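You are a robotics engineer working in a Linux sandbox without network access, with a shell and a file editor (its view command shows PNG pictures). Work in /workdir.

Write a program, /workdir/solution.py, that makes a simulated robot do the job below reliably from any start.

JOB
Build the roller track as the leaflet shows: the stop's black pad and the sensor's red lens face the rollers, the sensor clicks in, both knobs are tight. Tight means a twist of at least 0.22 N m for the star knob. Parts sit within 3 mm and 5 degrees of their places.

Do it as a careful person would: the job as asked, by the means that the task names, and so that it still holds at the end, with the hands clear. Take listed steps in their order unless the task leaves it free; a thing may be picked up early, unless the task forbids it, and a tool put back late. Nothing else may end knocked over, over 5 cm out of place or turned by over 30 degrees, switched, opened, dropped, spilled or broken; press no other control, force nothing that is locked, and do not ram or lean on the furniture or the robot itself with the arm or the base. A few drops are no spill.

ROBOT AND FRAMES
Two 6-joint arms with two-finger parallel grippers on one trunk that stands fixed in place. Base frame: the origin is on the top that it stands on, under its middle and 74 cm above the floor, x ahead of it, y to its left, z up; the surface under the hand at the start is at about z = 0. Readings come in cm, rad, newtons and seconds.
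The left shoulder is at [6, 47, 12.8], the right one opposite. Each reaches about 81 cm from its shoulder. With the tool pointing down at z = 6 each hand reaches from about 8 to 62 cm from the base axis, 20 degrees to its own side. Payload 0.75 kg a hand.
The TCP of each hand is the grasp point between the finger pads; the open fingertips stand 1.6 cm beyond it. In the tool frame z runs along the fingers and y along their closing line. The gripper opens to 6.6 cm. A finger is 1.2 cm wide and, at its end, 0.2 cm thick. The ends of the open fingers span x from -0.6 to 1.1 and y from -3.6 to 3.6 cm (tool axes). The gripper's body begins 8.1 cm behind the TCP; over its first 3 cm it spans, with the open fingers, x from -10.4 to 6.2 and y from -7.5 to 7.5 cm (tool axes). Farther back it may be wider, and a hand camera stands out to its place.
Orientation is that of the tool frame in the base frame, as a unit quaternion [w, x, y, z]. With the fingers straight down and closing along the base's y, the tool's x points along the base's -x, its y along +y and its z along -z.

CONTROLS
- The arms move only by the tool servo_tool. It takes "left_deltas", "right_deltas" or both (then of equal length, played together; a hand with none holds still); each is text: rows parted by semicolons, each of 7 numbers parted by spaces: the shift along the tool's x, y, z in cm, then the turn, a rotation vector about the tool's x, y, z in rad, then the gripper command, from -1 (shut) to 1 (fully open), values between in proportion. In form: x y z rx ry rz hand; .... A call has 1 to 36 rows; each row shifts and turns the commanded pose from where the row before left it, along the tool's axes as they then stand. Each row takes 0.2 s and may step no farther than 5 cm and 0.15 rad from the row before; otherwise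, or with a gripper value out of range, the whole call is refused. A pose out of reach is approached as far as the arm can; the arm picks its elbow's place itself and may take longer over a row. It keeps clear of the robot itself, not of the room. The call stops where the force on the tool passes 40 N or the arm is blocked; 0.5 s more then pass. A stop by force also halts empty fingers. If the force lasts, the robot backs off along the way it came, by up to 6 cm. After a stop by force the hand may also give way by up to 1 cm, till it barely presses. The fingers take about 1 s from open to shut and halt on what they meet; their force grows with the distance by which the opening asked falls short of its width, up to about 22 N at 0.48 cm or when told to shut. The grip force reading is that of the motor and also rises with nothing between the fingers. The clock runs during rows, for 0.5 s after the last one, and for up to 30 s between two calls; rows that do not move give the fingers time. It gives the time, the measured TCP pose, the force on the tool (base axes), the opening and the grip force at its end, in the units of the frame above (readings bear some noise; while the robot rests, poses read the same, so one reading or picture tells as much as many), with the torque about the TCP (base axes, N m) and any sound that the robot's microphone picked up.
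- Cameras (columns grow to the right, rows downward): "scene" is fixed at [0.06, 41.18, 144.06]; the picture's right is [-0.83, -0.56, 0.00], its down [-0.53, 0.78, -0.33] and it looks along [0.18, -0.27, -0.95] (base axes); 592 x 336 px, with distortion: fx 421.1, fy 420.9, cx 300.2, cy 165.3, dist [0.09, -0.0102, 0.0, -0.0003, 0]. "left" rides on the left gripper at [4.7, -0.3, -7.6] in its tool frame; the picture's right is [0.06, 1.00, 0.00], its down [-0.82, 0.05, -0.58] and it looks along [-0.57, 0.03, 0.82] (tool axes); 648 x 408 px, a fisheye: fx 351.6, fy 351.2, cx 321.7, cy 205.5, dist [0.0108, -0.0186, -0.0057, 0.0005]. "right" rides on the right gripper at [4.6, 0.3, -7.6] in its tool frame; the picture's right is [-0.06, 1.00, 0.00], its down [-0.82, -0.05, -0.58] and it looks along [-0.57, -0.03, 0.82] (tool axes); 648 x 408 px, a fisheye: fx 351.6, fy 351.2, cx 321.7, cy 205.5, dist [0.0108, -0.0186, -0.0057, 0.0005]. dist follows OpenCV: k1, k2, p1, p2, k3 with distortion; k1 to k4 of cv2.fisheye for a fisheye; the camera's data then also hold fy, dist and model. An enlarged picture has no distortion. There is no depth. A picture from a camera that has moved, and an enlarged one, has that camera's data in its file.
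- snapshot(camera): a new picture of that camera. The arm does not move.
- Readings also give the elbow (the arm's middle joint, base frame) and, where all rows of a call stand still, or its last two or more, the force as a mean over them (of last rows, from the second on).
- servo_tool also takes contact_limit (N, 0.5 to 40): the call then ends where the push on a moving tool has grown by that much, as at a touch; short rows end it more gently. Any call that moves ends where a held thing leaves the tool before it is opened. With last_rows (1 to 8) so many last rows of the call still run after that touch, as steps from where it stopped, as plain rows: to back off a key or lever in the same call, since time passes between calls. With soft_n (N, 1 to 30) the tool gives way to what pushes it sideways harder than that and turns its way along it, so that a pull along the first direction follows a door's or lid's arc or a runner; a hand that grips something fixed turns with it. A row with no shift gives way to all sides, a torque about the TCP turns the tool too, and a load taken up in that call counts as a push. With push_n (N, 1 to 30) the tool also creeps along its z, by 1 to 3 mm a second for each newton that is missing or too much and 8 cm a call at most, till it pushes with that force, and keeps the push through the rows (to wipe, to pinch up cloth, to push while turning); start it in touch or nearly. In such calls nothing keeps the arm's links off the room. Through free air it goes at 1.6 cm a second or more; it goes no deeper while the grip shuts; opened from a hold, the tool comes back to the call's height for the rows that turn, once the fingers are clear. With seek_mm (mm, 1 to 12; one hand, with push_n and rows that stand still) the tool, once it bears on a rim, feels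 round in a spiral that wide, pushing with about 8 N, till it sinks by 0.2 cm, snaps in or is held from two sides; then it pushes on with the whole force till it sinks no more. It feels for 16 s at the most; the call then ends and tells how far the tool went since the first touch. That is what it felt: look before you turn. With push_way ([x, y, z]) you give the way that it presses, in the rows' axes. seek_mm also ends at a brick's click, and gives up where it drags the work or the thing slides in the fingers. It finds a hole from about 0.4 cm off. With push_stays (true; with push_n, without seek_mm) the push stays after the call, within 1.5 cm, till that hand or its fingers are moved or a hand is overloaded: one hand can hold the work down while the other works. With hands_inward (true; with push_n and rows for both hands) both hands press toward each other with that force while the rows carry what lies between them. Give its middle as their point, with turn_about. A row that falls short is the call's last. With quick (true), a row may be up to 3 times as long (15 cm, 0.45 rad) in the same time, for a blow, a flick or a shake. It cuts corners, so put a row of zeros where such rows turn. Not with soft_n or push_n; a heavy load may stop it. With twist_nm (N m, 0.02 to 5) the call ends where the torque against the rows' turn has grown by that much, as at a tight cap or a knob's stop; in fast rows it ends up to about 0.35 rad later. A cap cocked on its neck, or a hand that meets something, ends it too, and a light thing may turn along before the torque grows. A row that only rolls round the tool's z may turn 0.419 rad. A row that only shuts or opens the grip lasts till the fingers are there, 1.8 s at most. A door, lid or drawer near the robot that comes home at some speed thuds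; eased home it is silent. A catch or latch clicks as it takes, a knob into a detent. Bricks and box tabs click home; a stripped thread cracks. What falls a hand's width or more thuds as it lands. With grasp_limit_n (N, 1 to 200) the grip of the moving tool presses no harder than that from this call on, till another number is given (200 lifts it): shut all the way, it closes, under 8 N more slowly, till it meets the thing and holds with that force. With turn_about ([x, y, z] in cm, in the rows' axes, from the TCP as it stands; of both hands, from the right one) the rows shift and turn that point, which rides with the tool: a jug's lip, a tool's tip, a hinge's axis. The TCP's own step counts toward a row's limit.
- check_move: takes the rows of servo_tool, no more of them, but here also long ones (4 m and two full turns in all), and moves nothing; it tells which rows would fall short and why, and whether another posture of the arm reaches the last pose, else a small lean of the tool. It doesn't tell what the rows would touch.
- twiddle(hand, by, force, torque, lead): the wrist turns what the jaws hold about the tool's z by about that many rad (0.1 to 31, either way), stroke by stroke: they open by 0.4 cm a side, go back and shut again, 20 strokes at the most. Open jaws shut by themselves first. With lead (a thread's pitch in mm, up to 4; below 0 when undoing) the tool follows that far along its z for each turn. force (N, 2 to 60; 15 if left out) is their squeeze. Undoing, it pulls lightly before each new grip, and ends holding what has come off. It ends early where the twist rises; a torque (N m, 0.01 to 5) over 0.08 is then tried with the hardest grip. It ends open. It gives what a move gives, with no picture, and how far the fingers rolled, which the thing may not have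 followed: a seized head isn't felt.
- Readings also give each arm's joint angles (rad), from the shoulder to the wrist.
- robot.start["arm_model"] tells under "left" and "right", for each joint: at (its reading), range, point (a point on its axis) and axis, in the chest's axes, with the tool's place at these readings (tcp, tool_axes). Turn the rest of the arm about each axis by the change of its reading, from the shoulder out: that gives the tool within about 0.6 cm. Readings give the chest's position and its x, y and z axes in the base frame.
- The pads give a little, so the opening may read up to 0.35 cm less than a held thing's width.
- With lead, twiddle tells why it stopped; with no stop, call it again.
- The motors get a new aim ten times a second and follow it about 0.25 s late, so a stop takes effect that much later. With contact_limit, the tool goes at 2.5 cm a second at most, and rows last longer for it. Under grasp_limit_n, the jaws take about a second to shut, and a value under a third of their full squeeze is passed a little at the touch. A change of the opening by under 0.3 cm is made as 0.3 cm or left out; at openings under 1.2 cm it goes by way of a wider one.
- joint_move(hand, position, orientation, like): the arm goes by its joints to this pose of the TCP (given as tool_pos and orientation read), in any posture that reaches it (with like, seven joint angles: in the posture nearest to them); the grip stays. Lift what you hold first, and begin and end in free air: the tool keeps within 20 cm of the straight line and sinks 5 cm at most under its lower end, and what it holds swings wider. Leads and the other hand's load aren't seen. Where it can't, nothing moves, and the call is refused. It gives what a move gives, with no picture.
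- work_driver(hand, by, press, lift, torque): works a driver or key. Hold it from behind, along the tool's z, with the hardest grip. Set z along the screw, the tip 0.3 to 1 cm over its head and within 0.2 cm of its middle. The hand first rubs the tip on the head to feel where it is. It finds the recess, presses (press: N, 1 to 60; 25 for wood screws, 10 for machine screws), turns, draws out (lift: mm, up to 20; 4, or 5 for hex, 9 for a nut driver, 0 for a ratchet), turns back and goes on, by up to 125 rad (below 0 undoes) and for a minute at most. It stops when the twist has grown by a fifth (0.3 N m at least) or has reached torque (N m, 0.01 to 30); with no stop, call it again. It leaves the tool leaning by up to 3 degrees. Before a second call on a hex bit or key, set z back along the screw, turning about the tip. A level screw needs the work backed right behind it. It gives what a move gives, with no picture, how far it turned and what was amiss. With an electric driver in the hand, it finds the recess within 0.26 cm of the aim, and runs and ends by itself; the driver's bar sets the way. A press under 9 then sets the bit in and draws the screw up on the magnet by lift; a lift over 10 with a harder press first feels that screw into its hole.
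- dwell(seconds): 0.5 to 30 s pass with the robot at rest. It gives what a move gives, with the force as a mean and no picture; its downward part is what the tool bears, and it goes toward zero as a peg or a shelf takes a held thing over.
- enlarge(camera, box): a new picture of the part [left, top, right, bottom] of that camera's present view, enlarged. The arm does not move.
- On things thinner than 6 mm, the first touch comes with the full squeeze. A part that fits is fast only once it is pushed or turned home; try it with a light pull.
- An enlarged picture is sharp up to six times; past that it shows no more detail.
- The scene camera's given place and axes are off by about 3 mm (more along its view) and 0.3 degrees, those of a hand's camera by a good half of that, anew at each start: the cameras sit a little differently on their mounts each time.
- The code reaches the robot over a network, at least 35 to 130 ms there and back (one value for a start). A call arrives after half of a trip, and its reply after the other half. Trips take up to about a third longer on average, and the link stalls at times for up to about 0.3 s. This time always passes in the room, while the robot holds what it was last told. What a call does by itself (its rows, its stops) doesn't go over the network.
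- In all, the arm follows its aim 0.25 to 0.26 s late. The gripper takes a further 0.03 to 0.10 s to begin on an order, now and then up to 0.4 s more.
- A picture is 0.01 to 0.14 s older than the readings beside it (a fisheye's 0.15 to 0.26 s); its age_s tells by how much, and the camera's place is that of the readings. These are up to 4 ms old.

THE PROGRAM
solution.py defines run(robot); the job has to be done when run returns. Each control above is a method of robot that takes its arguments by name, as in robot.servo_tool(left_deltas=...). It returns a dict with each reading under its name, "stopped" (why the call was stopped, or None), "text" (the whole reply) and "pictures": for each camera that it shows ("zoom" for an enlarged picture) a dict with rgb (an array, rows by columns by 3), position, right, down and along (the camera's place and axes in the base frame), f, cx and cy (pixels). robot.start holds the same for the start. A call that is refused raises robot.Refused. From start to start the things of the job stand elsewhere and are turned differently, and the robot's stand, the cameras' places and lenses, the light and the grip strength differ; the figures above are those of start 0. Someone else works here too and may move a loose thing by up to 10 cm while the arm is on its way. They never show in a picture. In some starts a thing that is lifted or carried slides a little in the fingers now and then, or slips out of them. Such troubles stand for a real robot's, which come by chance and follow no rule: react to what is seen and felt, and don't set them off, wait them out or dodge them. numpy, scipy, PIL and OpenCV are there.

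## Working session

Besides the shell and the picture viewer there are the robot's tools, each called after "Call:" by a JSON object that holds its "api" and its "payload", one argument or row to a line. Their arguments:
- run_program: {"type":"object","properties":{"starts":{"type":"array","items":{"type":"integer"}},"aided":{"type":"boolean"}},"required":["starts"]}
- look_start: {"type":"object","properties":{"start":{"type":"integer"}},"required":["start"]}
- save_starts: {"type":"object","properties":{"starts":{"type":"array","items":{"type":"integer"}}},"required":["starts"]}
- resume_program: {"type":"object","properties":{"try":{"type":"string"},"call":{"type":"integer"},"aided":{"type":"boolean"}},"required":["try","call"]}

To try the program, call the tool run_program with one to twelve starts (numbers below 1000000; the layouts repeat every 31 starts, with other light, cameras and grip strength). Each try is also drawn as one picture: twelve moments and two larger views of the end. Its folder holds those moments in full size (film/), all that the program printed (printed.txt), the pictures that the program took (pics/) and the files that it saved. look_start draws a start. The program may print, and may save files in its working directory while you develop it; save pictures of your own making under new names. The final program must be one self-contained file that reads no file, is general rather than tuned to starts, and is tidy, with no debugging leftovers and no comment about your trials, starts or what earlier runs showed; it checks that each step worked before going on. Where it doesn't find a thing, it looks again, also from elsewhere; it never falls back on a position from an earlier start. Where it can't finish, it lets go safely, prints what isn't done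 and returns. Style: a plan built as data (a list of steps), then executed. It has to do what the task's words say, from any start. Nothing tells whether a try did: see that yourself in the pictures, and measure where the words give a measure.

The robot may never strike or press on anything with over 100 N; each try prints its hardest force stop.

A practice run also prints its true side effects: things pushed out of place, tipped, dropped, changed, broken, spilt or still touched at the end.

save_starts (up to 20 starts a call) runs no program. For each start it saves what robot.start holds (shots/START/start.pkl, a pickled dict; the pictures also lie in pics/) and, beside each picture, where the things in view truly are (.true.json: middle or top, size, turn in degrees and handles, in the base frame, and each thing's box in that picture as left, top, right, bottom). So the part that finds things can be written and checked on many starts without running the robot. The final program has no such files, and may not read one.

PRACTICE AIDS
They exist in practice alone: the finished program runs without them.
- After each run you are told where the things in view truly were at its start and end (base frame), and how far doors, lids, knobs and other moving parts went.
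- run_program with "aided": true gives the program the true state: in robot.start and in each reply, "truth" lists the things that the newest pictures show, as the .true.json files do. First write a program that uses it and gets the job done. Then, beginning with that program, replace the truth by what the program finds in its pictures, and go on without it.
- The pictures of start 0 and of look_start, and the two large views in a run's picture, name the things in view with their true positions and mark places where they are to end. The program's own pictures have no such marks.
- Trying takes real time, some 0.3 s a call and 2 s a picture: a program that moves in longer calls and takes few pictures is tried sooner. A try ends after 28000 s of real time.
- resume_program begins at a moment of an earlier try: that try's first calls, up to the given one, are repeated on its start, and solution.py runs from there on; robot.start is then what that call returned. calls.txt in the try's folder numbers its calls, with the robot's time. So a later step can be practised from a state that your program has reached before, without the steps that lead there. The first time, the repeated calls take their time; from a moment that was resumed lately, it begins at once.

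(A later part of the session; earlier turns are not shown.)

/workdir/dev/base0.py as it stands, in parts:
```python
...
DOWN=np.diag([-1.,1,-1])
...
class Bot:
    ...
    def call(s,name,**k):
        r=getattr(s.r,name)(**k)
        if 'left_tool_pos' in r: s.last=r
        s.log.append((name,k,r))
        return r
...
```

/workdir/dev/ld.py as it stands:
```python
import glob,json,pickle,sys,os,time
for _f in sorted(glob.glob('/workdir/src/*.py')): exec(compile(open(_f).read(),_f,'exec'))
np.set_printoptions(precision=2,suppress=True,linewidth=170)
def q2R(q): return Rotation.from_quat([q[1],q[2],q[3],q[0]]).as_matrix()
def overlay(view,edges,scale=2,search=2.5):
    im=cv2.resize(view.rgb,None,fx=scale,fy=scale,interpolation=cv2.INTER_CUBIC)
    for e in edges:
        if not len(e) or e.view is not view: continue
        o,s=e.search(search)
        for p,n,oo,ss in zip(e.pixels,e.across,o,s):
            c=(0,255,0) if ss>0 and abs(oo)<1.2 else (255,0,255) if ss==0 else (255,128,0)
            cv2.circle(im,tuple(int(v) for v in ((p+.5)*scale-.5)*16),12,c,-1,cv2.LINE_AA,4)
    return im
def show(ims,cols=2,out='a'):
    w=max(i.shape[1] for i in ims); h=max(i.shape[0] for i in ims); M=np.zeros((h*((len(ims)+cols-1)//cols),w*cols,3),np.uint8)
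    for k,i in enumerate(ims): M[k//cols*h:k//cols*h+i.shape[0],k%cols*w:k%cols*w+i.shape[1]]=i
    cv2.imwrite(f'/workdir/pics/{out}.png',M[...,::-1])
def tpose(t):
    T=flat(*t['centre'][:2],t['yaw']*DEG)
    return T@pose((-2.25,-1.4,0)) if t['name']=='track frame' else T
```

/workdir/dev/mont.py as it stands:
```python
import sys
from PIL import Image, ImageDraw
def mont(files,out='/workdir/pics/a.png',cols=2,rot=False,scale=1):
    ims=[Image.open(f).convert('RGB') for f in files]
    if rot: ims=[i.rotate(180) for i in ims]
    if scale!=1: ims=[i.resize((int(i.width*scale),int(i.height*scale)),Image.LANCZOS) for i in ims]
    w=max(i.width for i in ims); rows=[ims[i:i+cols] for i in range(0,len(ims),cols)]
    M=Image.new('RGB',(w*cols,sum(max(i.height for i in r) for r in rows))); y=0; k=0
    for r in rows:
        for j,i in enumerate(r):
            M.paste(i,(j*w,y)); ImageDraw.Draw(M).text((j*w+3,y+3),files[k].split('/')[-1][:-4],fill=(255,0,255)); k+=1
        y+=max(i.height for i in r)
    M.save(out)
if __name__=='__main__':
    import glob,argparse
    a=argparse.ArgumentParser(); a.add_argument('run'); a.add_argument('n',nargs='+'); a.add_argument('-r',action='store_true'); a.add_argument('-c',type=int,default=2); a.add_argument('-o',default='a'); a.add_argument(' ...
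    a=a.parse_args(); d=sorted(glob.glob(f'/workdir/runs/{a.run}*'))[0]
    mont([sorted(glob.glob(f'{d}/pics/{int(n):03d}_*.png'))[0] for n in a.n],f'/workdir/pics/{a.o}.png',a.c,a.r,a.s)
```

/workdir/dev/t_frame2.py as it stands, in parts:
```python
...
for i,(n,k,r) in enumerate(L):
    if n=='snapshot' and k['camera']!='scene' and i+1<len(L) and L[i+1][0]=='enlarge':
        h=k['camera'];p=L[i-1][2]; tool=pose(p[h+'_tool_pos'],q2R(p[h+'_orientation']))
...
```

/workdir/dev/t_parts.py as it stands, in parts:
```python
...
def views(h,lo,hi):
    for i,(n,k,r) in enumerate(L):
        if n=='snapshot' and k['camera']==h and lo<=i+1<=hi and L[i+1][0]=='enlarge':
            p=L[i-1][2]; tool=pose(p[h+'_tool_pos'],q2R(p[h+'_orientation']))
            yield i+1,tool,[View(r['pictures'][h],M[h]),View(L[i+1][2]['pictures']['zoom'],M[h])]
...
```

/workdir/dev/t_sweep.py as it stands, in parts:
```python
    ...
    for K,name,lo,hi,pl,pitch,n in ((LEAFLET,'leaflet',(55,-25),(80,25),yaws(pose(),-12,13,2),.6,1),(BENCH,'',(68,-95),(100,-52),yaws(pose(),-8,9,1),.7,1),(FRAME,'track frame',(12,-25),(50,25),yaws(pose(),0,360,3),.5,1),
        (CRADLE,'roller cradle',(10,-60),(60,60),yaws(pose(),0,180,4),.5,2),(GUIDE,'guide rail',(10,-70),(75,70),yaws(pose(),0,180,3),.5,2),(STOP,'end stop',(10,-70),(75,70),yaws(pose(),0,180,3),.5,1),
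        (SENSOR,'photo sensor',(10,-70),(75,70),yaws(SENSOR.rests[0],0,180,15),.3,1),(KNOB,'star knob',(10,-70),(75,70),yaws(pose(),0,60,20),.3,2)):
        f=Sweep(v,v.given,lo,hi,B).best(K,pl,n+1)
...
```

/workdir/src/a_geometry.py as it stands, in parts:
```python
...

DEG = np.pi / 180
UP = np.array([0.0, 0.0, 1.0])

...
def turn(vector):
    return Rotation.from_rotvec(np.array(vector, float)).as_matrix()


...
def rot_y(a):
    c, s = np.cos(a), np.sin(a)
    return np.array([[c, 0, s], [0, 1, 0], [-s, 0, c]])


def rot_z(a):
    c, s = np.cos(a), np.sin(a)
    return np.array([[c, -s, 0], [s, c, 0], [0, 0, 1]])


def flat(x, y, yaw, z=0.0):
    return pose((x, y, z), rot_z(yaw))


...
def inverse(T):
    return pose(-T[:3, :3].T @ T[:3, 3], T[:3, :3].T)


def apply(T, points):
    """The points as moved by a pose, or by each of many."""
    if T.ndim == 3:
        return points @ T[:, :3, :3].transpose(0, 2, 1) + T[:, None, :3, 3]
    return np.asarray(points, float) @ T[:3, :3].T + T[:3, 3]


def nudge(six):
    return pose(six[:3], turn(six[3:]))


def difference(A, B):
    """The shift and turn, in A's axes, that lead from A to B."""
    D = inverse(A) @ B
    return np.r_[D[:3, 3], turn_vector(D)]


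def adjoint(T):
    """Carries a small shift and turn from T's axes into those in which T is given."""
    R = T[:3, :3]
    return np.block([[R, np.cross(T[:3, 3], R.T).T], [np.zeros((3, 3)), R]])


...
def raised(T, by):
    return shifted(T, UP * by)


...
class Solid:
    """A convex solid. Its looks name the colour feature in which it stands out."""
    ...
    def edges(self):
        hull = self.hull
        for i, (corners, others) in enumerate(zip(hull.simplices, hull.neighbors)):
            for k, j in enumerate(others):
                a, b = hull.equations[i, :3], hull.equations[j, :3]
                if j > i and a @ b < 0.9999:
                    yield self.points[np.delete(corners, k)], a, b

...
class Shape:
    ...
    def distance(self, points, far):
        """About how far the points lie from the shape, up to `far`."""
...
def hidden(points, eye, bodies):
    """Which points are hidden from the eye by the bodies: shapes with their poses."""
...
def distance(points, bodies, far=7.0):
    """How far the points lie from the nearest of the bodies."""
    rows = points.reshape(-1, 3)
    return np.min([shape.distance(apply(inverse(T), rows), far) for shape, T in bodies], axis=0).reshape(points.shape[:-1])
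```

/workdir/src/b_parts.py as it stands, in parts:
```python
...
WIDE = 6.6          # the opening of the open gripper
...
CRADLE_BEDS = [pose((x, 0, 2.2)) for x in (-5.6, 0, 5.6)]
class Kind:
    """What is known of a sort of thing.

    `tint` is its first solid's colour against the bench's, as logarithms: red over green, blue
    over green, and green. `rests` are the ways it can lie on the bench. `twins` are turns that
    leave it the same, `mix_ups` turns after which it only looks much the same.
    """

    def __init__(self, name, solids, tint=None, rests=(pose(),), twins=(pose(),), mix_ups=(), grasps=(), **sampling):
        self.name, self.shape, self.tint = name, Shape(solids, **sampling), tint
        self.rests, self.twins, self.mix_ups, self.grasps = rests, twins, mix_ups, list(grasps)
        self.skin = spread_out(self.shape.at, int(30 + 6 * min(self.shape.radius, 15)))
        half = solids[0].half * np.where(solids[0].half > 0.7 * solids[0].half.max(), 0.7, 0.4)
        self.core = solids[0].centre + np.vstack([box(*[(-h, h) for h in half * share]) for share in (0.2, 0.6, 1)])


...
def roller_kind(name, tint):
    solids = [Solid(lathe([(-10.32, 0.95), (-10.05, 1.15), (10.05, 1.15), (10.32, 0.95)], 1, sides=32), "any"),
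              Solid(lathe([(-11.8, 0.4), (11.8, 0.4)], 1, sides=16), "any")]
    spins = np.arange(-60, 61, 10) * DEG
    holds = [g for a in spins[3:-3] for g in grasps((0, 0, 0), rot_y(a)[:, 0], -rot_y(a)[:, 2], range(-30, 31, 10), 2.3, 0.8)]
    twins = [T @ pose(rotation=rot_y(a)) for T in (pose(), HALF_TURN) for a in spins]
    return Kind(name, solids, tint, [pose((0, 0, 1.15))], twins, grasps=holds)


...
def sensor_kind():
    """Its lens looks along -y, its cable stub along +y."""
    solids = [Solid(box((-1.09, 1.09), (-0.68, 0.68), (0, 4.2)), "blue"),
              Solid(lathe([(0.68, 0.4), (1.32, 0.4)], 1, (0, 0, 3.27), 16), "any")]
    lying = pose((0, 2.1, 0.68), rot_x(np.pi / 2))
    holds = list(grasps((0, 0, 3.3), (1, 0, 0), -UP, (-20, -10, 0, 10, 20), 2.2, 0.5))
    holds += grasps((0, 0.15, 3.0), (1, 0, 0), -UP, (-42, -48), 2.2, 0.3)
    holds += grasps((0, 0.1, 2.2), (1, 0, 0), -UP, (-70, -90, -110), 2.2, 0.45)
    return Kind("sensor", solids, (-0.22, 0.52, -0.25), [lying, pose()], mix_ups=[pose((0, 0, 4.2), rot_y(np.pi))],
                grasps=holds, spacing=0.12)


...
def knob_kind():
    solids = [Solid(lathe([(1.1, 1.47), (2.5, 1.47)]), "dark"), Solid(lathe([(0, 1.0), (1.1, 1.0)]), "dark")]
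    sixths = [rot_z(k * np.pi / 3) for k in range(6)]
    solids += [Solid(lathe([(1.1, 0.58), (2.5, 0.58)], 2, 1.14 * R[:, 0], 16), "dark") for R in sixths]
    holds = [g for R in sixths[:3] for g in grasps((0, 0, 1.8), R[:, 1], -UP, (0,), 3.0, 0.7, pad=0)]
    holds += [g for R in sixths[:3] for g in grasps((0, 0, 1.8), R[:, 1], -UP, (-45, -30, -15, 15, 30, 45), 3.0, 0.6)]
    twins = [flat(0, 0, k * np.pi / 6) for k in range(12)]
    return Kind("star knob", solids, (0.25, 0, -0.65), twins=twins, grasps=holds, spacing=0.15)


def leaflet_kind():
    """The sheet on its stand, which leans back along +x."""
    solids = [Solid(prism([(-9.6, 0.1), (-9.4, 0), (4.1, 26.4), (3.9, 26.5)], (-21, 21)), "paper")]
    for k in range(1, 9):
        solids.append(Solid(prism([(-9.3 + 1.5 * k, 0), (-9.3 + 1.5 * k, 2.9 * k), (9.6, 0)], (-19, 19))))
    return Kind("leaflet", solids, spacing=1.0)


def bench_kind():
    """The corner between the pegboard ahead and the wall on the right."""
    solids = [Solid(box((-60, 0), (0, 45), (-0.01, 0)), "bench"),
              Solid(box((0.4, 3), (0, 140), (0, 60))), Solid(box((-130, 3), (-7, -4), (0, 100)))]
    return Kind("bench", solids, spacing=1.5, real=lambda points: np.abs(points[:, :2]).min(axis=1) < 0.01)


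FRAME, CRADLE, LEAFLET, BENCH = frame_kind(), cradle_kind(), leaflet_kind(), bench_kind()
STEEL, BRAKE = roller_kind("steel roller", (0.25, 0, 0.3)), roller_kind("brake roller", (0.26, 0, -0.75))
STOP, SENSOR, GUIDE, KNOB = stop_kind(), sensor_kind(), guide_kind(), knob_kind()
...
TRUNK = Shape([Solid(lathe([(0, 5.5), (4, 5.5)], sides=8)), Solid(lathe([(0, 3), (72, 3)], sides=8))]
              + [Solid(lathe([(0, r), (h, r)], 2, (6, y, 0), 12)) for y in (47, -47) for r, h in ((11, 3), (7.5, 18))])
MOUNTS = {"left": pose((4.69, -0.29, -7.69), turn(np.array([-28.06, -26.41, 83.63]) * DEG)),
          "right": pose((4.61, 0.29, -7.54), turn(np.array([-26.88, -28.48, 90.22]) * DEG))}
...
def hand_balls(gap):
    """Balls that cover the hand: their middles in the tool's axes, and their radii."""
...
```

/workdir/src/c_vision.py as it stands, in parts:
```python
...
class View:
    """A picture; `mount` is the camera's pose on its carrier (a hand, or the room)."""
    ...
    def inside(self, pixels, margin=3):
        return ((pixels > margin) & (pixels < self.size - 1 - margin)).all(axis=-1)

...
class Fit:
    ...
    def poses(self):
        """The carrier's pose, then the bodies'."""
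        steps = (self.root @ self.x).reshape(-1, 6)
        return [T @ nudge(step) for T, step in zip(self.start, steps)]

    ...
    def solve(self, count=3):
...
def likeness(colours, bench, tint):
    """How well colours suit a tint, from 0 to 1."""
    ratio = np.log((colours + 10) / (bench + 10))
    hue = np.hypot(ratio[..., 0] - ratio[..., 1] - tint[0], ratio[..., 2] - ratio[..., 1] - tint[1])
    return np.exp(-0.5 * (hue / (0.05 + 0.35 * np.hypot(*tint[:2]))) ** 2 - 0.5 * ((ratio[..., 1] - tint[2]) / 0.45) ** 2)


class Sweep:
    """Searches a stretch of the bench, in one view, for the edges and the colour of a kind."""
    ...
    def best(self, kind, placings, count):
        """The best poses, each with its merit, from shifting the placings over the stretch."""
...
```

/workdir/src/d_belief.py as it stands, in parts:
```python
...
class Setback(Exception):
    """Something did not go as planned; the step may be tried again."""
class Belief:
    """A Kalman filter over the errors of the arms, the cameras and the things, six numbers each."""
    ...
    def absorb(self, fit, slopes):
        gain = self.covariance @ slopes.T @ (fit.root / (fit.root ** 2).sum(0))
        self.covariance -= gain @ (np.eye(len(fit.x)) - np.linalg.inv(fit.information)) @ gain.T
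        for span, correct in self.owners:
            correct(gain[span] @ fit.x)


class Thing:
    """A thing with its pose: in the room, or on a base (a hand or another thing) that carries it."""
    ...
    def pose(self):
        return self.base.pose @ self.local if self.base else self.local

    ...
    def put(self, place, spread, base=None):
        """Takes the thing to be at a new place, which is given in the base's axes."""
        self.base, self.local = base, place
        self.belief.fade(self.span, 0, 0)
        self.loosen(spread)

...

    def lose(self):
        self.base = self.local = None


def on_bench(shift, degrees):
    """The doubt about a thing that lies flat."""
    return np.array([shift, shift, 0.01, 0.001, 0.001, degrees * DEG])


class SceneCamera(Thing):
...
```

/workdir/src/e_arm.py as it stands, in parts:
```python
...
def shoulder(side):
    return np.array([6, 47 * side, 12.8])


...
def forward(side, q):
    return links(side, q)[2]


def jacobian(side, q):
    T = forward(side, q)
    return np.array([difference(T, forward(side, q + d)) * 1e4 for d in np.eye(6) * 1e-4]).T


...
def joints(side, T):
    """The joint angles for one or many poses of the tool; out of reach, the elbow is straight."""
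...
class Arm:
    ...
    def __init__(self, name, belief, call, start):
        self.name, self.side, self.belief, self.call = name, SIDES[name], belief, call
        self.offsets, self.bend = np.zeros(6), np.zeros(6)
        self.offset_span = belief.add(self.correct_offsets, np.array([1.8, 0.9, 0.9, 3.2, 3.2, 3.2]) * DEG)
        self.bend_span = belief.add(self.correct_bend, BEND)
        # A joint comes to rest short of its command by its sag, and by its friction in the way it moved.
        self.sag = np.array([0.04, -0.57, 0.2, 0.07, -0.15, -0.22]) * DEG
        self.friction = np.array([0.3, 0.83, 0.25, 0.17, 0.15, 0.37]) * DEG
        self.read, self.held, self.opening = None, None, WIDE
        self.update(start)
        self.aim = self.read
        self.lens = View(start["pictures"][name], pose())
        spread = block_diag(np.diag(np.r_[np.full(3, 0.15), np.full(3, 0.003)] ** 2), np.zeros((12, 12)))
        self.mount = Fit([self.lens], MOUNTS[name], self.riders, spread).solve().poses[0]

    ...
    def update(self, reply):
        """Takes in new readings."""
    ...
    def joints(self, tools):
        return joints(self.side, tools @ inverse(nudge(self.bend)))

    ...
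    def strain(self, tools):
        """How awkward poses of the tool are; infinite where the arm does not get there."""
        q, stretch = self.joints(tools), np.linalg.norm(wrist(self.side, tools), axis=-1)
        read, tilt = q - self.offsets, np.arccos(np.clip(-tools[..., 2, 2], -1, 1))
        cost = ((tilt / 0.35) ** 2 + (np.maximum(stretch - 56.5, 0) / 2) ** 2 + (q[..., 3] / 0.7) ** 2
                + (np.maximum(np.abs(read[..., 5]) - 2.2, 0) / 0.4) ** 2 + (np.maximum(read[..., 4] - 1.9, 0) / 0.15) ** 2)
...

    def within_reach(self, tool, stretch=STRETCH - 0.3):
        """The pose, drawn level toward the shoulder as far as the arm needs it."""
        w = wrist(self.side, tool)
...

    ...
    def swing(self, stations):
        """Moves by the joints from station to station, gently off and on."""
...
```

```bash
cd /workdir; python3 - <<'E'
p='src/b_parts.py'; s=open(p).read()
s=s.replace('''    over green, and green. `rests` are the ways it can lie on the bench. `twins` are turns that
    leave it the same, `mix_ups` turns after which it only looks much the same.
    """

    def __init__(self, name, solids, tint=None, rests=(pose(),), twins=(pose(),), mix_ups=(), grasps=(), **sampling):''','''    over green, and green. `rests` are the ways it can lie on the bench, and `yaws` the headings,
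    in degrees, at which it is looked for. `twins` are turns that leave it the same, `mix_ups`
    turns after which it only looks much the same.
    """

    def __init__(self, name, solids, tint=None, rests=(pose(),), yaws=range(0, 180, 3), twins=(pose(),), mix_ups=(),
                 grasps=(), **sampling):''')
s=s.replace("self.rests, self.twins, self.mix_ups, self.grasps = rests, twins, mix_ups, list(grasps)","self.rests, self.yaws, self.twins, self.mix_ups, self.grasps = rests, yaws, twins, list(mix_ups), list(grasps)")
s=s.replace('[pose((0, 0, 1.15))], twins, grasps=holds)','[pose((0, 0, 1.15))], twins=twins, grasps=holds)')
s=s.replace('''[lying, pose()], mix_ups=[pose((0, 0, 4.2), rot_y(np.pi))],
                grasps=holds, spacing=0.12)''','''[lying, pose()], range(0, 180, 15),
                mix_ups=[pose((0, 0, 4.2), rot_y(np.pi))], grasps=holds, spacing=0.12)''')
s=s.replace('(0.25, 0, -0.65), twins=twins','(0.25, 0, -0.65), yaws=range(0, 60, 20), twins=twins')
s=s.replace('Kind("leaflet", solids, spacing=1.0)','Kind("leaflet", solids, yaws=range(-16, 17, 2), spacing=1.0)')
s=s.replace('Kind("bench", solids, spacing=1.5,','Kind("bench", solids, yaws=range(-8, 9), spacing=1.5,')
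s=s.replace('''MOUNTS = {''','''TOP = Shape([Solid(box((-100, 200), (-200, 200), (-10, 0)))])
MOUNTS = {''')
open(p,'w').write(s)
E
cat > src/f_cell.py <<'E'
# --------------------------------------------------------------------------------------
# The work cell: looking, finding things, and getting about
# --------------------------------------------------------------------------------------

KIT = [FRAME, CRADLE, CRADLE, *[BRAKE] * 2, *[STEEL] * 4, LEAFLET, BENCH, GUIDE, GUIDE, STOP, SENSOR, KNOB, KNOB]
ANYWHERE = (6, -72), (76, 72)
STRETCHES = {FRAME: ((10, -28), (52, 28)), LEAFLET: ((50, -30), (85, 30)), BENCH: ((62, -95), (100, -50))}
SHAKE = np.diag(np.r_[np.full(3, 0.02), np.full(3, 0.04 * DEG)] ** 2)      # of a camera, from picture to picture
SIGHT = rot_y(-27 * DEG) @ UP       # a line of sight of the hand's camera that the fingers leave free


class Cell:
    def __init__(self, robot):
        self.robot, self.belief, self.resting = robot, Belief(), True
        self.arms = [Arm(name, self.belief, self.call, robot.start) for name in SIDES]
        self.scene = SceneCamera(self.belief, robot.start["pictures"]["scene"])
        self.things = [Thing(self.belief, kind) for kind in KIT]
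        self.frame = self.things[0]

    def call(self, name, **arguments):
        try:
            reply = getattr(self.robot, name)(**arguments)
        except self.robot.Refused as refusal:
            raise Setback(f"{name} was refused: {refusal}") from refusal
        DEV.called(self, name, arguments, reply)  #D
        if "left_tool_pos" in reply:
            self.resting = name == "dwell"
            for arm in self.arms:
                arm.update(reply)
        return reply

    def other(self, arm):
        return self.arms[1 - self.arms.index(arm)]

    def standing(self, without=()):
        """The things that have been found and are not in a hand."""
        return [t for t in self.things if t.found and t.base not in self.arms and t not in without]

    def obstacles(self, without=()):
        return [(TOP, pose()), (TRUNK, pose())] + [t.body for t in self.standing(without)]

    # Looking

    def picture(self, eye, around=None):
        """A new view from the eye; given points in the room, the part around them, enlarged."""
        if not self.resting:
            self.call("dwell", seconds=0.5)
        if around is None:
            return View(self.call("snapshot", camera=eye.name)["pictures"][eye.name], eye.mount)
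        size, pixels = eye.lens.size, eye.lens.pixels(apply(inverse(eye.pose @ eye.mount), around))
        half = np.clip(np.ptp(pixels, axis=0) / 2 + 10, size / 12, size / 2)
        middle = np.clip((pixels.max(0) + pixels.min(0)) / 2, half, size - half)
        corners = [int(value) for value in np.r_[middle - half, middle + half]]
        return View(self.call("enlarge", camera=eye.name, box=corners)["pictures"]["zoom"], eye.mount)

    def blockers(self, eye, without=()):
        bodies = [t.body for t in self.things if t.found and t not in without and t.kind is not BENCH]
        return bodies + [(TRUNK, pose())] + [body for arm in self.arms if arm is not eye for body in arm.bodies()]

    def fit(self, eye, view, things):
        slopes = np.vstack([node.slopes() for node in [eye] + things])
        spread = slopes @ self.belief.covariance @ slopes.T
        spread[:6, :6] += SHAKE
        fit = Fit([view], eye.pose, [t.body for t in things], spread, self.blockers(eye, things), eye.riders)
        return fit, slopes

    def measure(self, eye, view, things):
        """Learns from the things that the view shows. Returns those, and those that it should show but doesn't."""
        fit, slopes = self.fit(eye, view, things)
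        fit.solve()
        due = [(t, match) for t, match, shown in zip(things, fit.match, fit.shown) if shown > 5]
        seen, missed = [t for t, match in due if match >= 0.5], [t for t, match in due if match < 0.5]
        DEV.fitted(self, eye, things, fit)  #D
        if seen and missed:
            fit, slopes = self.fit(eye, view, seen)
            fit.solve()
        if seen:
            self.belief.absorb(fit, slopes)
        return seen, missed

    def sort_out(self, eye, view, thing):
        """Settles which way round a thing lies. Returns how well it then fits."""
        local, fits = thing.local, []
        for mix_up in [pose()] + thing.kind.mix_ups:
            fit, _ = self.fit(eye, view, [thing])
            flip = block_diag(np.eye(6), adjoint(inverse(mix_up)))
            fit.start[1], fit.root = fit.start[1] @ mix_up, flip @ fit.root
            fits.append((fit.solve(), mix_up))
        fit, mix_up = max(fits, key=lambda pair: pair[0].score)
        DEV.log("sort", thing.kind.name, ["%.1f/%.2f" % (f.score, f.match[0]) for f, _ in fits])  #D
        thing.turn(mix_up)
        return fit

    def outline(self, things):
        return np.vstack([apply(t.pose, t.kind.skin) for t in things])

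    # Finding

    def bench_colour(self, eye, view):
        points = box(range(8, 70, 3), range(-60, 61, 3), (0,))
        X = apply(inverse(eye.pose @ eye.mount), points)
        points = points[(X[:, 2] > 1) & view.inside(view.pixels(X))]
        blockers = self.blockers(eye) + [(shape, eye.pose @ T) for shape, T in eye.riders]
        points = points[~hidden(points, (eye.pose @ eye.mount)[:3, 3], blockers)]
        return np.median(self.colours(eye, view, points), axis=0) if len(points) else np.full(3, 100.0)

    def colours(self, eye, view, points):
        return view.colours(view.pixels(apply(inverse(eye.pose @ eye.mount), points)))

    def candidates(self, eye, view, kind, stretch):
        """Yields places where a thing of the kind may be: a base, a pose on it, and the doubt about that."""
        if kind in (STEEL, BRAKE):
            bench = self.bench_colour(eye, view)
            for cradle, bed in itertools.product([t for t in self.standing() if t.kind is CRADLE], CRADLE_BEDS):
                colours = self.colours(eye, view, apply(cradle.pose @ bed, kind.core))
                suits = {k: likeness(colours, bench, k.tint).mean() for k in (STEEL, BRAKE)}
                if max(suits, key=suits.get) is kind:
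                    yield cradle, bed, np.r_[0.08, 0.3, 0.03, 0.003, 0, 0.008]
        blockers = self.blockers(eye) + [(shape, eye.pose @ T) for shape, T in eye.riders]
        placings = [flat(0, 0, yaw * DEG) @ rest for rest in kind.rests for yaw in kind.yaws]
        sweep = Sweep(view, eye.pose @ eye.mount, *(stretch or STRETCHES.get(kind, ANYWHERE)), blockers)
        for merit, place in sweep.best(kind, placings, 4):
            DEV.log("sweep", eye.name, kind.name, "%.2f" % merit, place[:2, 3])  #D
            if merit > (0.42 if kind.tint else 0.22):
                yield None, place, on_bench(0.8, min(40 / kind.shape.radius, 12))

    def seek(self, eye, view, things, stretch=None):
        """Looks in a view for things whose places are unknown, and makes sure of each in an enlarged picture."""
        zoom = None
        for kind in dict.fromkeys(t.kind for t in things):
            wanted = [t for t in things if t.kind is kind and not t.found]
            for base, place, spread in self.candidates(eye, view, kind, stretch) if wanted else ():
                thing, others = wanted[0], [t.body for t in self.standing() if t.kind is not BENCH]
                thing.put(place, spread, base)
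                if others and kind is not BENCH and distance(apply(thing.pose, kind.core), others).min() < 0:
                    thing.lose()
                    continue
                outline = self.outline([base or thing])
                if kind.tint and not (zoom and zoom.inside(zoom.pixels(apply(inverse(eye.pose @ eye.mount), outline)), 12).all()):
                    zoom = self.picture(eye, outline)
                fit = self.sort_out(eye, zoom if kind.tint else view, thing)
                if fit.match[0] > 0.62 and fit.shown[0] > 12 and self.measure(eye, fit.views[0], [thing])[0]:
                    wanted.remove(thing)
                    if not wanted:
                        break
                else:
                    DEV.fitted(self, eye, [thing], fit, "no")  #D
                    thing.lose()

    def vantages(self):
        """Yields camera after camera, each placed for another look at the bench."""
        yield self.scene
        for target, yaw in (((45, 28, 0), 0), ((32, 42, 0), 20), ((35, 0, 0), 0), ((58, 38, 0), -20), ((18, 18, 0), 0)):
            for arm in self.arms:
                self.park(self.other(arm))
                self.view_from(arm, np.multiply(target, (1, arm.side, 1)), 38, yaw * arm.side)
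                yield arm
                yield self.scene

    def search(self, things):
        for eye in self.vantages():
            self.seek(eye, self.picture(eye), things)
            if all(t.found for t in things):
                return
        DEV.log("NOT FOUND", [t.kind.name for t in things if not t.found])  #D

    # Getting about

    def clearance(self, arm, tools, gap, without=(), loaded=True):
        """How much room the hand, and what it holds, has at each of the poses."""
        points, radii = hand_balls(gap)
        if arm.held and loaded:
            points = np.vstack([points, apply(arm.held.local, arm.held.kind.skin)])
            radii = np.r_[radii, np.zeros(len(points) - len(radii))]
        bodies = self.obstacles(without) + (self.other(arm).bodies() if loaded else [])
        return (distance(apply(np.array(tools), points), bodies, 8) - radii).min(axis=1)

    def travel(self, arm, goal):
        """Takes the hand to a pose by the lowest way that keeps clear of everything."""
        if not np.isfinite(arm.strain(goal)):
            raise Setback(f"the {arm.name} hand cannot get there")
        routes = []
        for height, stretch in ((0, 0), (8, 59), (12, 59), (16, 58), (20, 56), (24, 52), (24, 45), (30, 50)):
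            vias = [arm.within_reach(raised(T, max(height - T[2, 3], 0)), stretch) for T in (arm.pose, goal) if height]
            vias = [np.clip(arm.joints(T), LOWEST + arm.offsets, HIGHEST + arm.offsets) for T in vias]
            stations = [arm.q] + vias + [arm.joints(goal)]
            tools = np.array([forward(arm.side, q) @ nudge(arm.bend) for a, b in zip(stations, stations[1:])
                              for q in np.linspace(a, b, int(np.abs((b - a) * (30, 30, 25, 12, 12, 8)).max()) + 4)])
            room, tips = self.clearance(arm, tools, max(arm.gap, arm.opening)), apply(tools, box((-8, 8), (0,), (0,)))
            gone = np.r_[0, np.cumsum(np.linalg.norm(np.diff(tips, axis=0), axis=2).max(axis=1))]
            needed = np.minimum(np.minimum(room[0] + 0.2 * gone, room[-1] + 0.2 * (gone[-1] - gone)) - 0.15, 2)
            routes.append(((room - needed).min(), (room - np.minimum(needed, 0.3)).min(), stations))
            if routes[-1][0] >= 0:
                break
        _, spare, stations = max(routes, key=lambda route: (route[1] >= 0, route[0]))
        DEV.log("travel", arm.name, goal[:3, 3], "routes", np.array([r[0] for r in routes]))  #D
        if spare < 0:
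            raise Setback(f"the {arm.name} hand has no clear way")
        arm.swing([b for a, b in zip(stations, stations[1:]) if np.abs(b - a).max() > 1e-3] or stations[-1:])

    def view_from(self, arm, target, away, yaw=0, pitch=0):
        """Brings the hand's camera about so far from a point, facing it. Its yaw counts from straight outward."""
        outward = np.arctan2(*(target - shoulder(arm.side))[1::-1])
        choices = np.array(list(itertools.product(range(-120, 121, 20), range(-20, 41, 10), (1, 0.8, 1.25))))
        tools = []
        for aside, tilt, scale in choices:
            R = rot_z(outward + aside * DEG) @ rot_y(-tilt * DEG) @ DOWN
            tools.append(pose(target - R @ (away * scale * SIGHT + arm.mount[:3, 3]), R))
        costs = 0.2 * arm.strain(np.array(tools)) + (((choices - (yaw, pitch, 1)) / (40, 15, 0.15)) ** 2).sum(1)
        for k in np.argsort(costs)[:min(np.isfinite(costs).sum(), 60)]:
            if self.clearance(arm, [tools[k]], WIDE)[0] > 2:
                return self.travel(arm, tools[k])
        raise Setback(f"the {arm.name} hand finds no place to look from")

    def park(self, arm):
        """Takes the hand out of the way, with its camera facing the middle of the bench."""
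        place = pose((27, 47 * arm.side, 22), rot_z(-arm.side * 85 * DEG) @ rot_y(-10 * DEG) @ DOWN)
        if np.abs(arm.joints(place) - arm.q).max() > 0.15:
            self.travel(arm, place)

    def survey(self):
        """Finds the frame, learns the arms' errors by looking at it from several sides, and finds the rest."""
        for arm in self.arms:
            self.park(arm)
        self.search([self.frame])
        if not self.frame.found:
            raise Setback("the frame is not to be seen")
        for arm in self.arms:
            for away, yaw, pitch in ((36, 0, -10), (26, 70, 0), (24, -70, 0), (22, 0, 10)):
                self.view_from(arm, self.frame.centre, away, yaw, pitch)
                view = self.picture(arm)
                if yaw > 0:
                    self.sort_out(arm, view, self.frame)
                self.measure(arm, view, [self.frame])
            self.park(arm)
        self.search([t for t in self.things if not t.found])


E
python3 - <<'E'
p='/workdir/src/d_belief.py'; s=open(p).read()
s=s.replace('''    def lose(self):''','''    def turn(self, mix_up):
        """Takes the thing to lie the other way round."""
        self.local, covariance, carry = self.local @ mix_up, self.belief.covariance, adjoint(inverse(mix_up))
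        covariance[self.span] = carry @ covariance[self.span]
        covariance[:, self.span] = covariance[:, self.span] @ carry.T

    def lose(self):''')
open(p,'w').write(s)
p='/workdir/src/f_cell.py'; s=open(p).read()
s=s.replace("local, fits = thing.local, []","fits = []")
open(p,'w').write(s)
E
cat > dev/hooks.py <<'E'
import os,pickle,time,json
import numpy as np, cv2
np.set_printoptions(precision=2,suppress=True,linewidth=220)
class Dev:
    def __init__(s,G): s.G=G; s.f=None; s.n=0; s.t=0; s.calls=0; s.pic=0; s.truth={}; s.moves=[]; s.t0=time.time(); s.keep=True
    def log(s,*a):
        if s.f is None: s.f=open('dev.log','w')
        print('%d|%.0f'%(s.calls,s.t),*a,file=s.f,flush=True)
    def called(s,cell,name,args,r):
        s.calls+=1; s.t=r.get('t',s.t); s.cell=cell
        if r.get('pictures'): s.pic+=1
        if r.get('truth'): s.truth=r['truth']
        extra=[l for l in r['text'].split('\n') if not l.startswith(('left_','right_','t:','chest','taken')) and 'times; it has' not in l]
        if extra or r.get('stopped'): s.log('  >>',name,{k:v for k,v in args.items() if 'deltas' not in k},r.get('stopped'),'|'.join(extra)[:500])
    def moved(s,arm,goal,way,run,free,r):
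        s.moves.append((arm.name,goal,arm.read,arm.aim,way,run,free,arm.held and arm.held.kind.name,arm.force,s.calls))
        if len(s.moves)%20==0: s.save()
    def save(s): pickle.dump(s.moves,open('moves.pkl','wb'))
    def err(s,t):
        G=s.G; names={'frame':'track frame','cradle':'roller cradle','sensor':'photo sensor'}
        tr=s.truth['things'] if isinstance(s.truth,dict) and 'things' in s.truth else s.truth
        c=[x for x in tr or [] if isinstance(x,dict) and x.get('name')==names.get(t.kind.name,t.kind.name)]
        if not c: return ''
        p=G['apply'](t.pose,(2.25,1.4,3.2)) if t.kind.name=='frame' else t.centre
        x=min(c,key=lambda x:np.linalg.norm(x['centre']-p)); return 'e'+str(np.round(p-x['centre'],2))
    def fitted(s,cell,eye,things,fit,tag=''):
        G=s.G; s.n+=1; v=fit.views[0]; P=fit.poses; out=[]
        for k,t in enumerate(things):
            d=G['difference'](G['inverse'](fit.start[0])@fit.start[k+1],G['inverse'](P[0])@P[k+1])
            out.append('%s m%.2f n%.0f d%.2f/%.1f %s'%(t.kind.name,fit.match[k],fit.shown[k],np.linalg.norm(d[:3]),np.degrees(np.linalg.norm(d[3:])),s.err(t)))
        s.log('fit#%d'%s.n,tag,eye.name,'z' if not v.fisheye and not any(v.dist) else '','x%.1f'%np.linalg.norm(fit.x),' ; '.join(out))
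        im=np.ascontiguousarray(v.rgb).copy()
        for _,e,_ in fit.edges():
            o,st=e.search(2.5)
            for p,oo,ss in zip(e.pixels,o,st):
                c=(0,255,0) if ss>0 and abs(oo)<1.2 else (255,0,255) if ss==0 else (255,128,0)
                cv2.circle(im,tuple(int(x) for x in p*16),10,c,-1,cv2.LINE_AA,4)
        os.makedirs('fits',exist_ok=True); cv2.imwrite('fits/%03d.jpg'%s.n,im[...,::-1],[1,92])
        if s.keep:
            kinds={id(K.shape):n for n,K in G.items() if isinstance(K,G['Kind'])}; kinds.update({id(S):n for n,S in G.items() if isinstance(S,G['Shape'])}); kinds.update({id(S):k for k,S in G['FINGERS'].items()})
            nm=lambda B:[(kinds[id(a)],b) for a,b in B]
            vv={k:x for k,x in v.__dict__.items() if k not in('image','rgb')}
            pickle.dump(dict(view=vv,png=cv2.imencode('.png',v.rgb)[1],start=fit.start,shapes=[kinds[id(x)] for x in fit.shapes],root=fit.root,x=fit.x,others=nm(fit.others),riders=nm(fit.riders),eye=eye.name,truth=s.truth),open('fits/%03d.pkl'%s.n,'wb'))
    def state(s,cell):
        for a in cell.arms: s.log(a.name,'off',np.degrees(a.offsets),'sd',np.degrees(np.sqrt(np.diag(cell.belief.covariance)[a.offset_span])),'sag',np.degrees(a.sag),'fr',np.degrees(a.friction))
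        for t in cell.things:
            if t.found: s.log('  ',t.kind.name,t.centre,'%.0f'%np.degrees(s.G['heading'](t.pose)),s.err(t))
        s.log('real %.0fs cpu %.0fs pics %d'%(time.time()-s.t0,time.process_time(),s.pic)); s.save()
E
cat > dev/build.py <<'E'
import glob,sys,re
final='--final' in sys.argv
src=''.join(open(f).read().rstrip('\n')+'\n\n\n' for f in sorted(glob.glob('/workdir/src/*.py'))).rstrip('\n')+'\n'
if final:
    src=''.join(l for l in src.splitlines(True) if not l.rstrip().endswith('#D')); assert 'DEV' not in src
else:
    opts=[a for a in sys.argv[1:] if '=' in a]
    src=src.replace('DEG = np.pi / 180\n','import sys; sys.path.insert(0,"/workdir/dev"); import hooks; DEV=hooks.Dev(globals()); DEV.opt=dict(%s)\nDEG = np.pi / 180\n'%','.join(opts),1)
open('/workdir/solution.py','w').write(src); compile(src,'solution.py','exec'); print(len(src.splitlines()),'lines')
E
cat > src/z_plan.py <<'E'
def run(robot):
    cell = Cell(robot)
    try:
        cell.survey()
    finally:
        DEV.state(cell)
E
cat > dev/fm.py <<'E'
import sys,glob; sys.path.insert(0,'/workdir/dev')
from mont import mont
import argparse
a=argparse.ArgumentParser(); a.add_argument('run'); a.add_argument('n',nargs='+'); a.add_argument('-c',type=int,default=2); a.add_argument('-o',default='a'); a.add_argument('-s',type=float,default=1)
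a=a.parse_args(); d=sorted(glob.glob(f'/workdir/runs/{a.run}*'))[0]
mont([f'{d}/fits/{int(n):03d}.jpg' for n in a.n],f'/workdir/pics/{a.o}.png',a.c,False,a.s)
E
sed -i 's#^for _f in sorted#sys.path.insert(0,"/workdir/dev"); import hooks; DEV=hooks.Dev(globals()); DEV.opt={}; DEV.f=sys.stdout\nfor _f in sorted#' dev/ld.py
python3 dev/build.py; python3 - <<'E'
exec(open('/workdir/dev/ld.py').read())
class R:
    start=pickle.load(open('shots/3/start.pkl','rb'))
    class Refused(Exception): pass
    def servo_tool(s,**k): print({a:len(b.split(';')) for a,b in k.items()}); raise SystemExit
t=time.time(); c=Cell(R()); print(time.time()-t,[difference(MOUNTS[a.name],a.mount) for a in c.arms], np.abs(c.arms[0].pose[:3,3]-R.start['left_tool_pos']).max())
c.survey()
E
```

```text
1297 lines
0.11635804176330566 [array([-0.14, -0.11, -0.19, -0.  ,  0.  ,  0.  ]), array([ 0.07, -0.14,  0.1 ,  0.  ,  0.  ,  0.  ])] 2.3529084392848176e-05
0|0 travel left [27. 47. 22.] routes [0.5]
{'left_deltas': 27}
```

Call:
{"api": "run_program", "payload": {
  "starts": [3,2],
  "aided": true
}}

```text
start 3: the program ran to its end; ended at 209 s after 111 calls; force stops 0; side effects: none; picture: runs/010_start3/film.png
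truly, at the start (base frame, cm): track frame middle [33.4, 2.1, 3.2], turned -91.0 degrees; steel roller middle [36.9, 36.5, 2.2], turned -96.0 degrees; steel roller middle [31.7, -19.2, 2.2], turned -88.0 degrees; steel roller middle [35.8, 25.3, 2.2], turned -96.0 degrees; steel roller middle [32.1, -30.4, 2.2], turned -88.0 degrees; brake roller middle [36.4, 30.9, 2.2], turned -96.0 degrees; brake roller middle [31.9, -24.8, 2.2], turned -88.0 degrees; end stop middle [34.6, -47.3, 2.5], turned -83.0 degrees; guide rail middle [54.3, 26.2, 0.8], turned -85.0 degrees; guide rail middle [54.5, -7.2, 0.8], turned -95.0 degrees; star knob middle [37.5, 51.8, 1.3], turned -20.0 degrees; star knob middle [62.7, 37.5, 1.3], turned 93.0 degrees; photo sensor middle [56.2, -29.4, 1.0], turned 133.0 degrees; roller cradle middle [31.9, -24.9, 1.3], turned -88.0 degrees; roller cradle middle [36.3, 30.8, 1.3], turned -96.0 degrees; leaflet middle [68.7, -2.6, 13.3], turned -92.0 degrees
truly, at the end (base frame, cm): track frame middle [33.4, 2.1, 3.2], turned -91.0 degrees; steel roller middle [36.9, 36.5, 2.2], turned -96.0 degrees; steel roller middle [31.7, -19.2, 2.2], turned -88.0 degrees; steel roller middle [35.8, 25.3, 2.2], turned -96.0 degrees; steel roller middle [32.1, -30.4, 2.2], turned -88.0 degrees; brake roller middle [36.4, 30.9, 2.2], turned -96.0 degrees; brake roller middle [31.9, -24.8, 2.2], turned -88.0 degrees; end stop middle [34.6, -47.3, 2.5], turned -83.0 degrees; guide rail middle [54.3, 26.2, 0.8], turned -85.0 degrees; guide rail middle [54.5, -7.2, 0.8], turned -95.0 degrees; star knob middle [37.5, 51.8, 1.3], turned -20.0 degrees; star knob middle [62.7, 37.5, 1.3], turned 93.0 degrees; photo sensor middle [56.2, -29.4, 1.0], turned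 133.0 degrees; roller cradle middle [36.3, 30.8, 1.3], turned -96.0 degrees; roller cradle middle [31.9, -24.9, 1.3], turned -88.0 degrees

start 2: the program ran to its end; ended at 299 s after 156 calls; force stops 0; side effects: none; picture: runs/010_start2/film.png
truly, at the start (base frame, cm): track frame middle [29.1, 2.5, 3.2], turned -89.0 degrees; steel roller middle [32.1, 35.8, 2.2], turned -85.0 degrees; steel roller middle [28.3, -23.0, 2.2], turned -96.0 degrees; steel roller middle [33.1, 24.6, 2.2], turned -85.0 degrees; steel roller middle [27.3, -34.1, 2.2], turned -96.0 degrees; brake roller middle [32.6, 30.2, 2.2], turned -85.0 degrees; brake roller middle [27.8, -28.5, 2.2], turned -96.0 degrees; end stop middle [38.6, -41.2, 2.5], turned 92.0 degrees; guide rail middle [50.8, 29.0, 0.8], turned -84.0 degrees; guide rail middle [48.7, -12.4, 0.8], turned -98.0 degrees; star knob middle [34.7, 47.3, 1.3], turned 57.0 degrees; star knob middle [60.6, 30.1, 1.3], turned -120.0 degrees; photo sensor middle [47.8, -35.2, 1.0], turned 100.0 degrees; roller cradle middle [27.8, -28.6, 1.3], turned -96.0 degrees; roller cradle middle [32.6, 30.1, 1.3], turned -85.0 degrees; leaflet middle [67.7, 1.2, 13.3], turned -89.0 degrees
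truly, at the end (base frame, cm): track frame middle [29.1, 2.5, 3.2], turned -89.0 degrees; steel roller middle [32.1, 35.8, 2.2], turned -85.0 degrees; steel roller middle [28.3, -23.0, 2.2], turned -96.0 degrees; steel roller middle [33.1, 24.6, 2.2], turned -85.0 degrees; steel roller middle [27.3, -34.1, 2.2], turned -96.0 degrees; brake roller middle [32.6, 30.2, 2.2], turned -85.0 degrees; brake roller middle [27.8, -28.5, 2.2], turned -96.0 degrees; end stop middle [38.6, -41.2, 2.5], turned 92.0 degrees; guide rail middle [50.8, 29.0, 0.8], turned -84.0 degrees; guide rail middle [48.7, -12.4, 0.8], turned -98.0 degrees; star knob middle [34.7, 47.3, 1.3], turned 57.0 degrees; star knob middle [60.6, 30.1, 1.3], turned -120.0 degrees; photo sensor middle [47.8, -35.2, 1.0], turned 100.0 degrees; roller cradle middle [32.6, 30.1, 1.3], turned -85.0 degrees; roller cradle middle [27.8, -28.6, 1.3], turned -96.0 degrees
```

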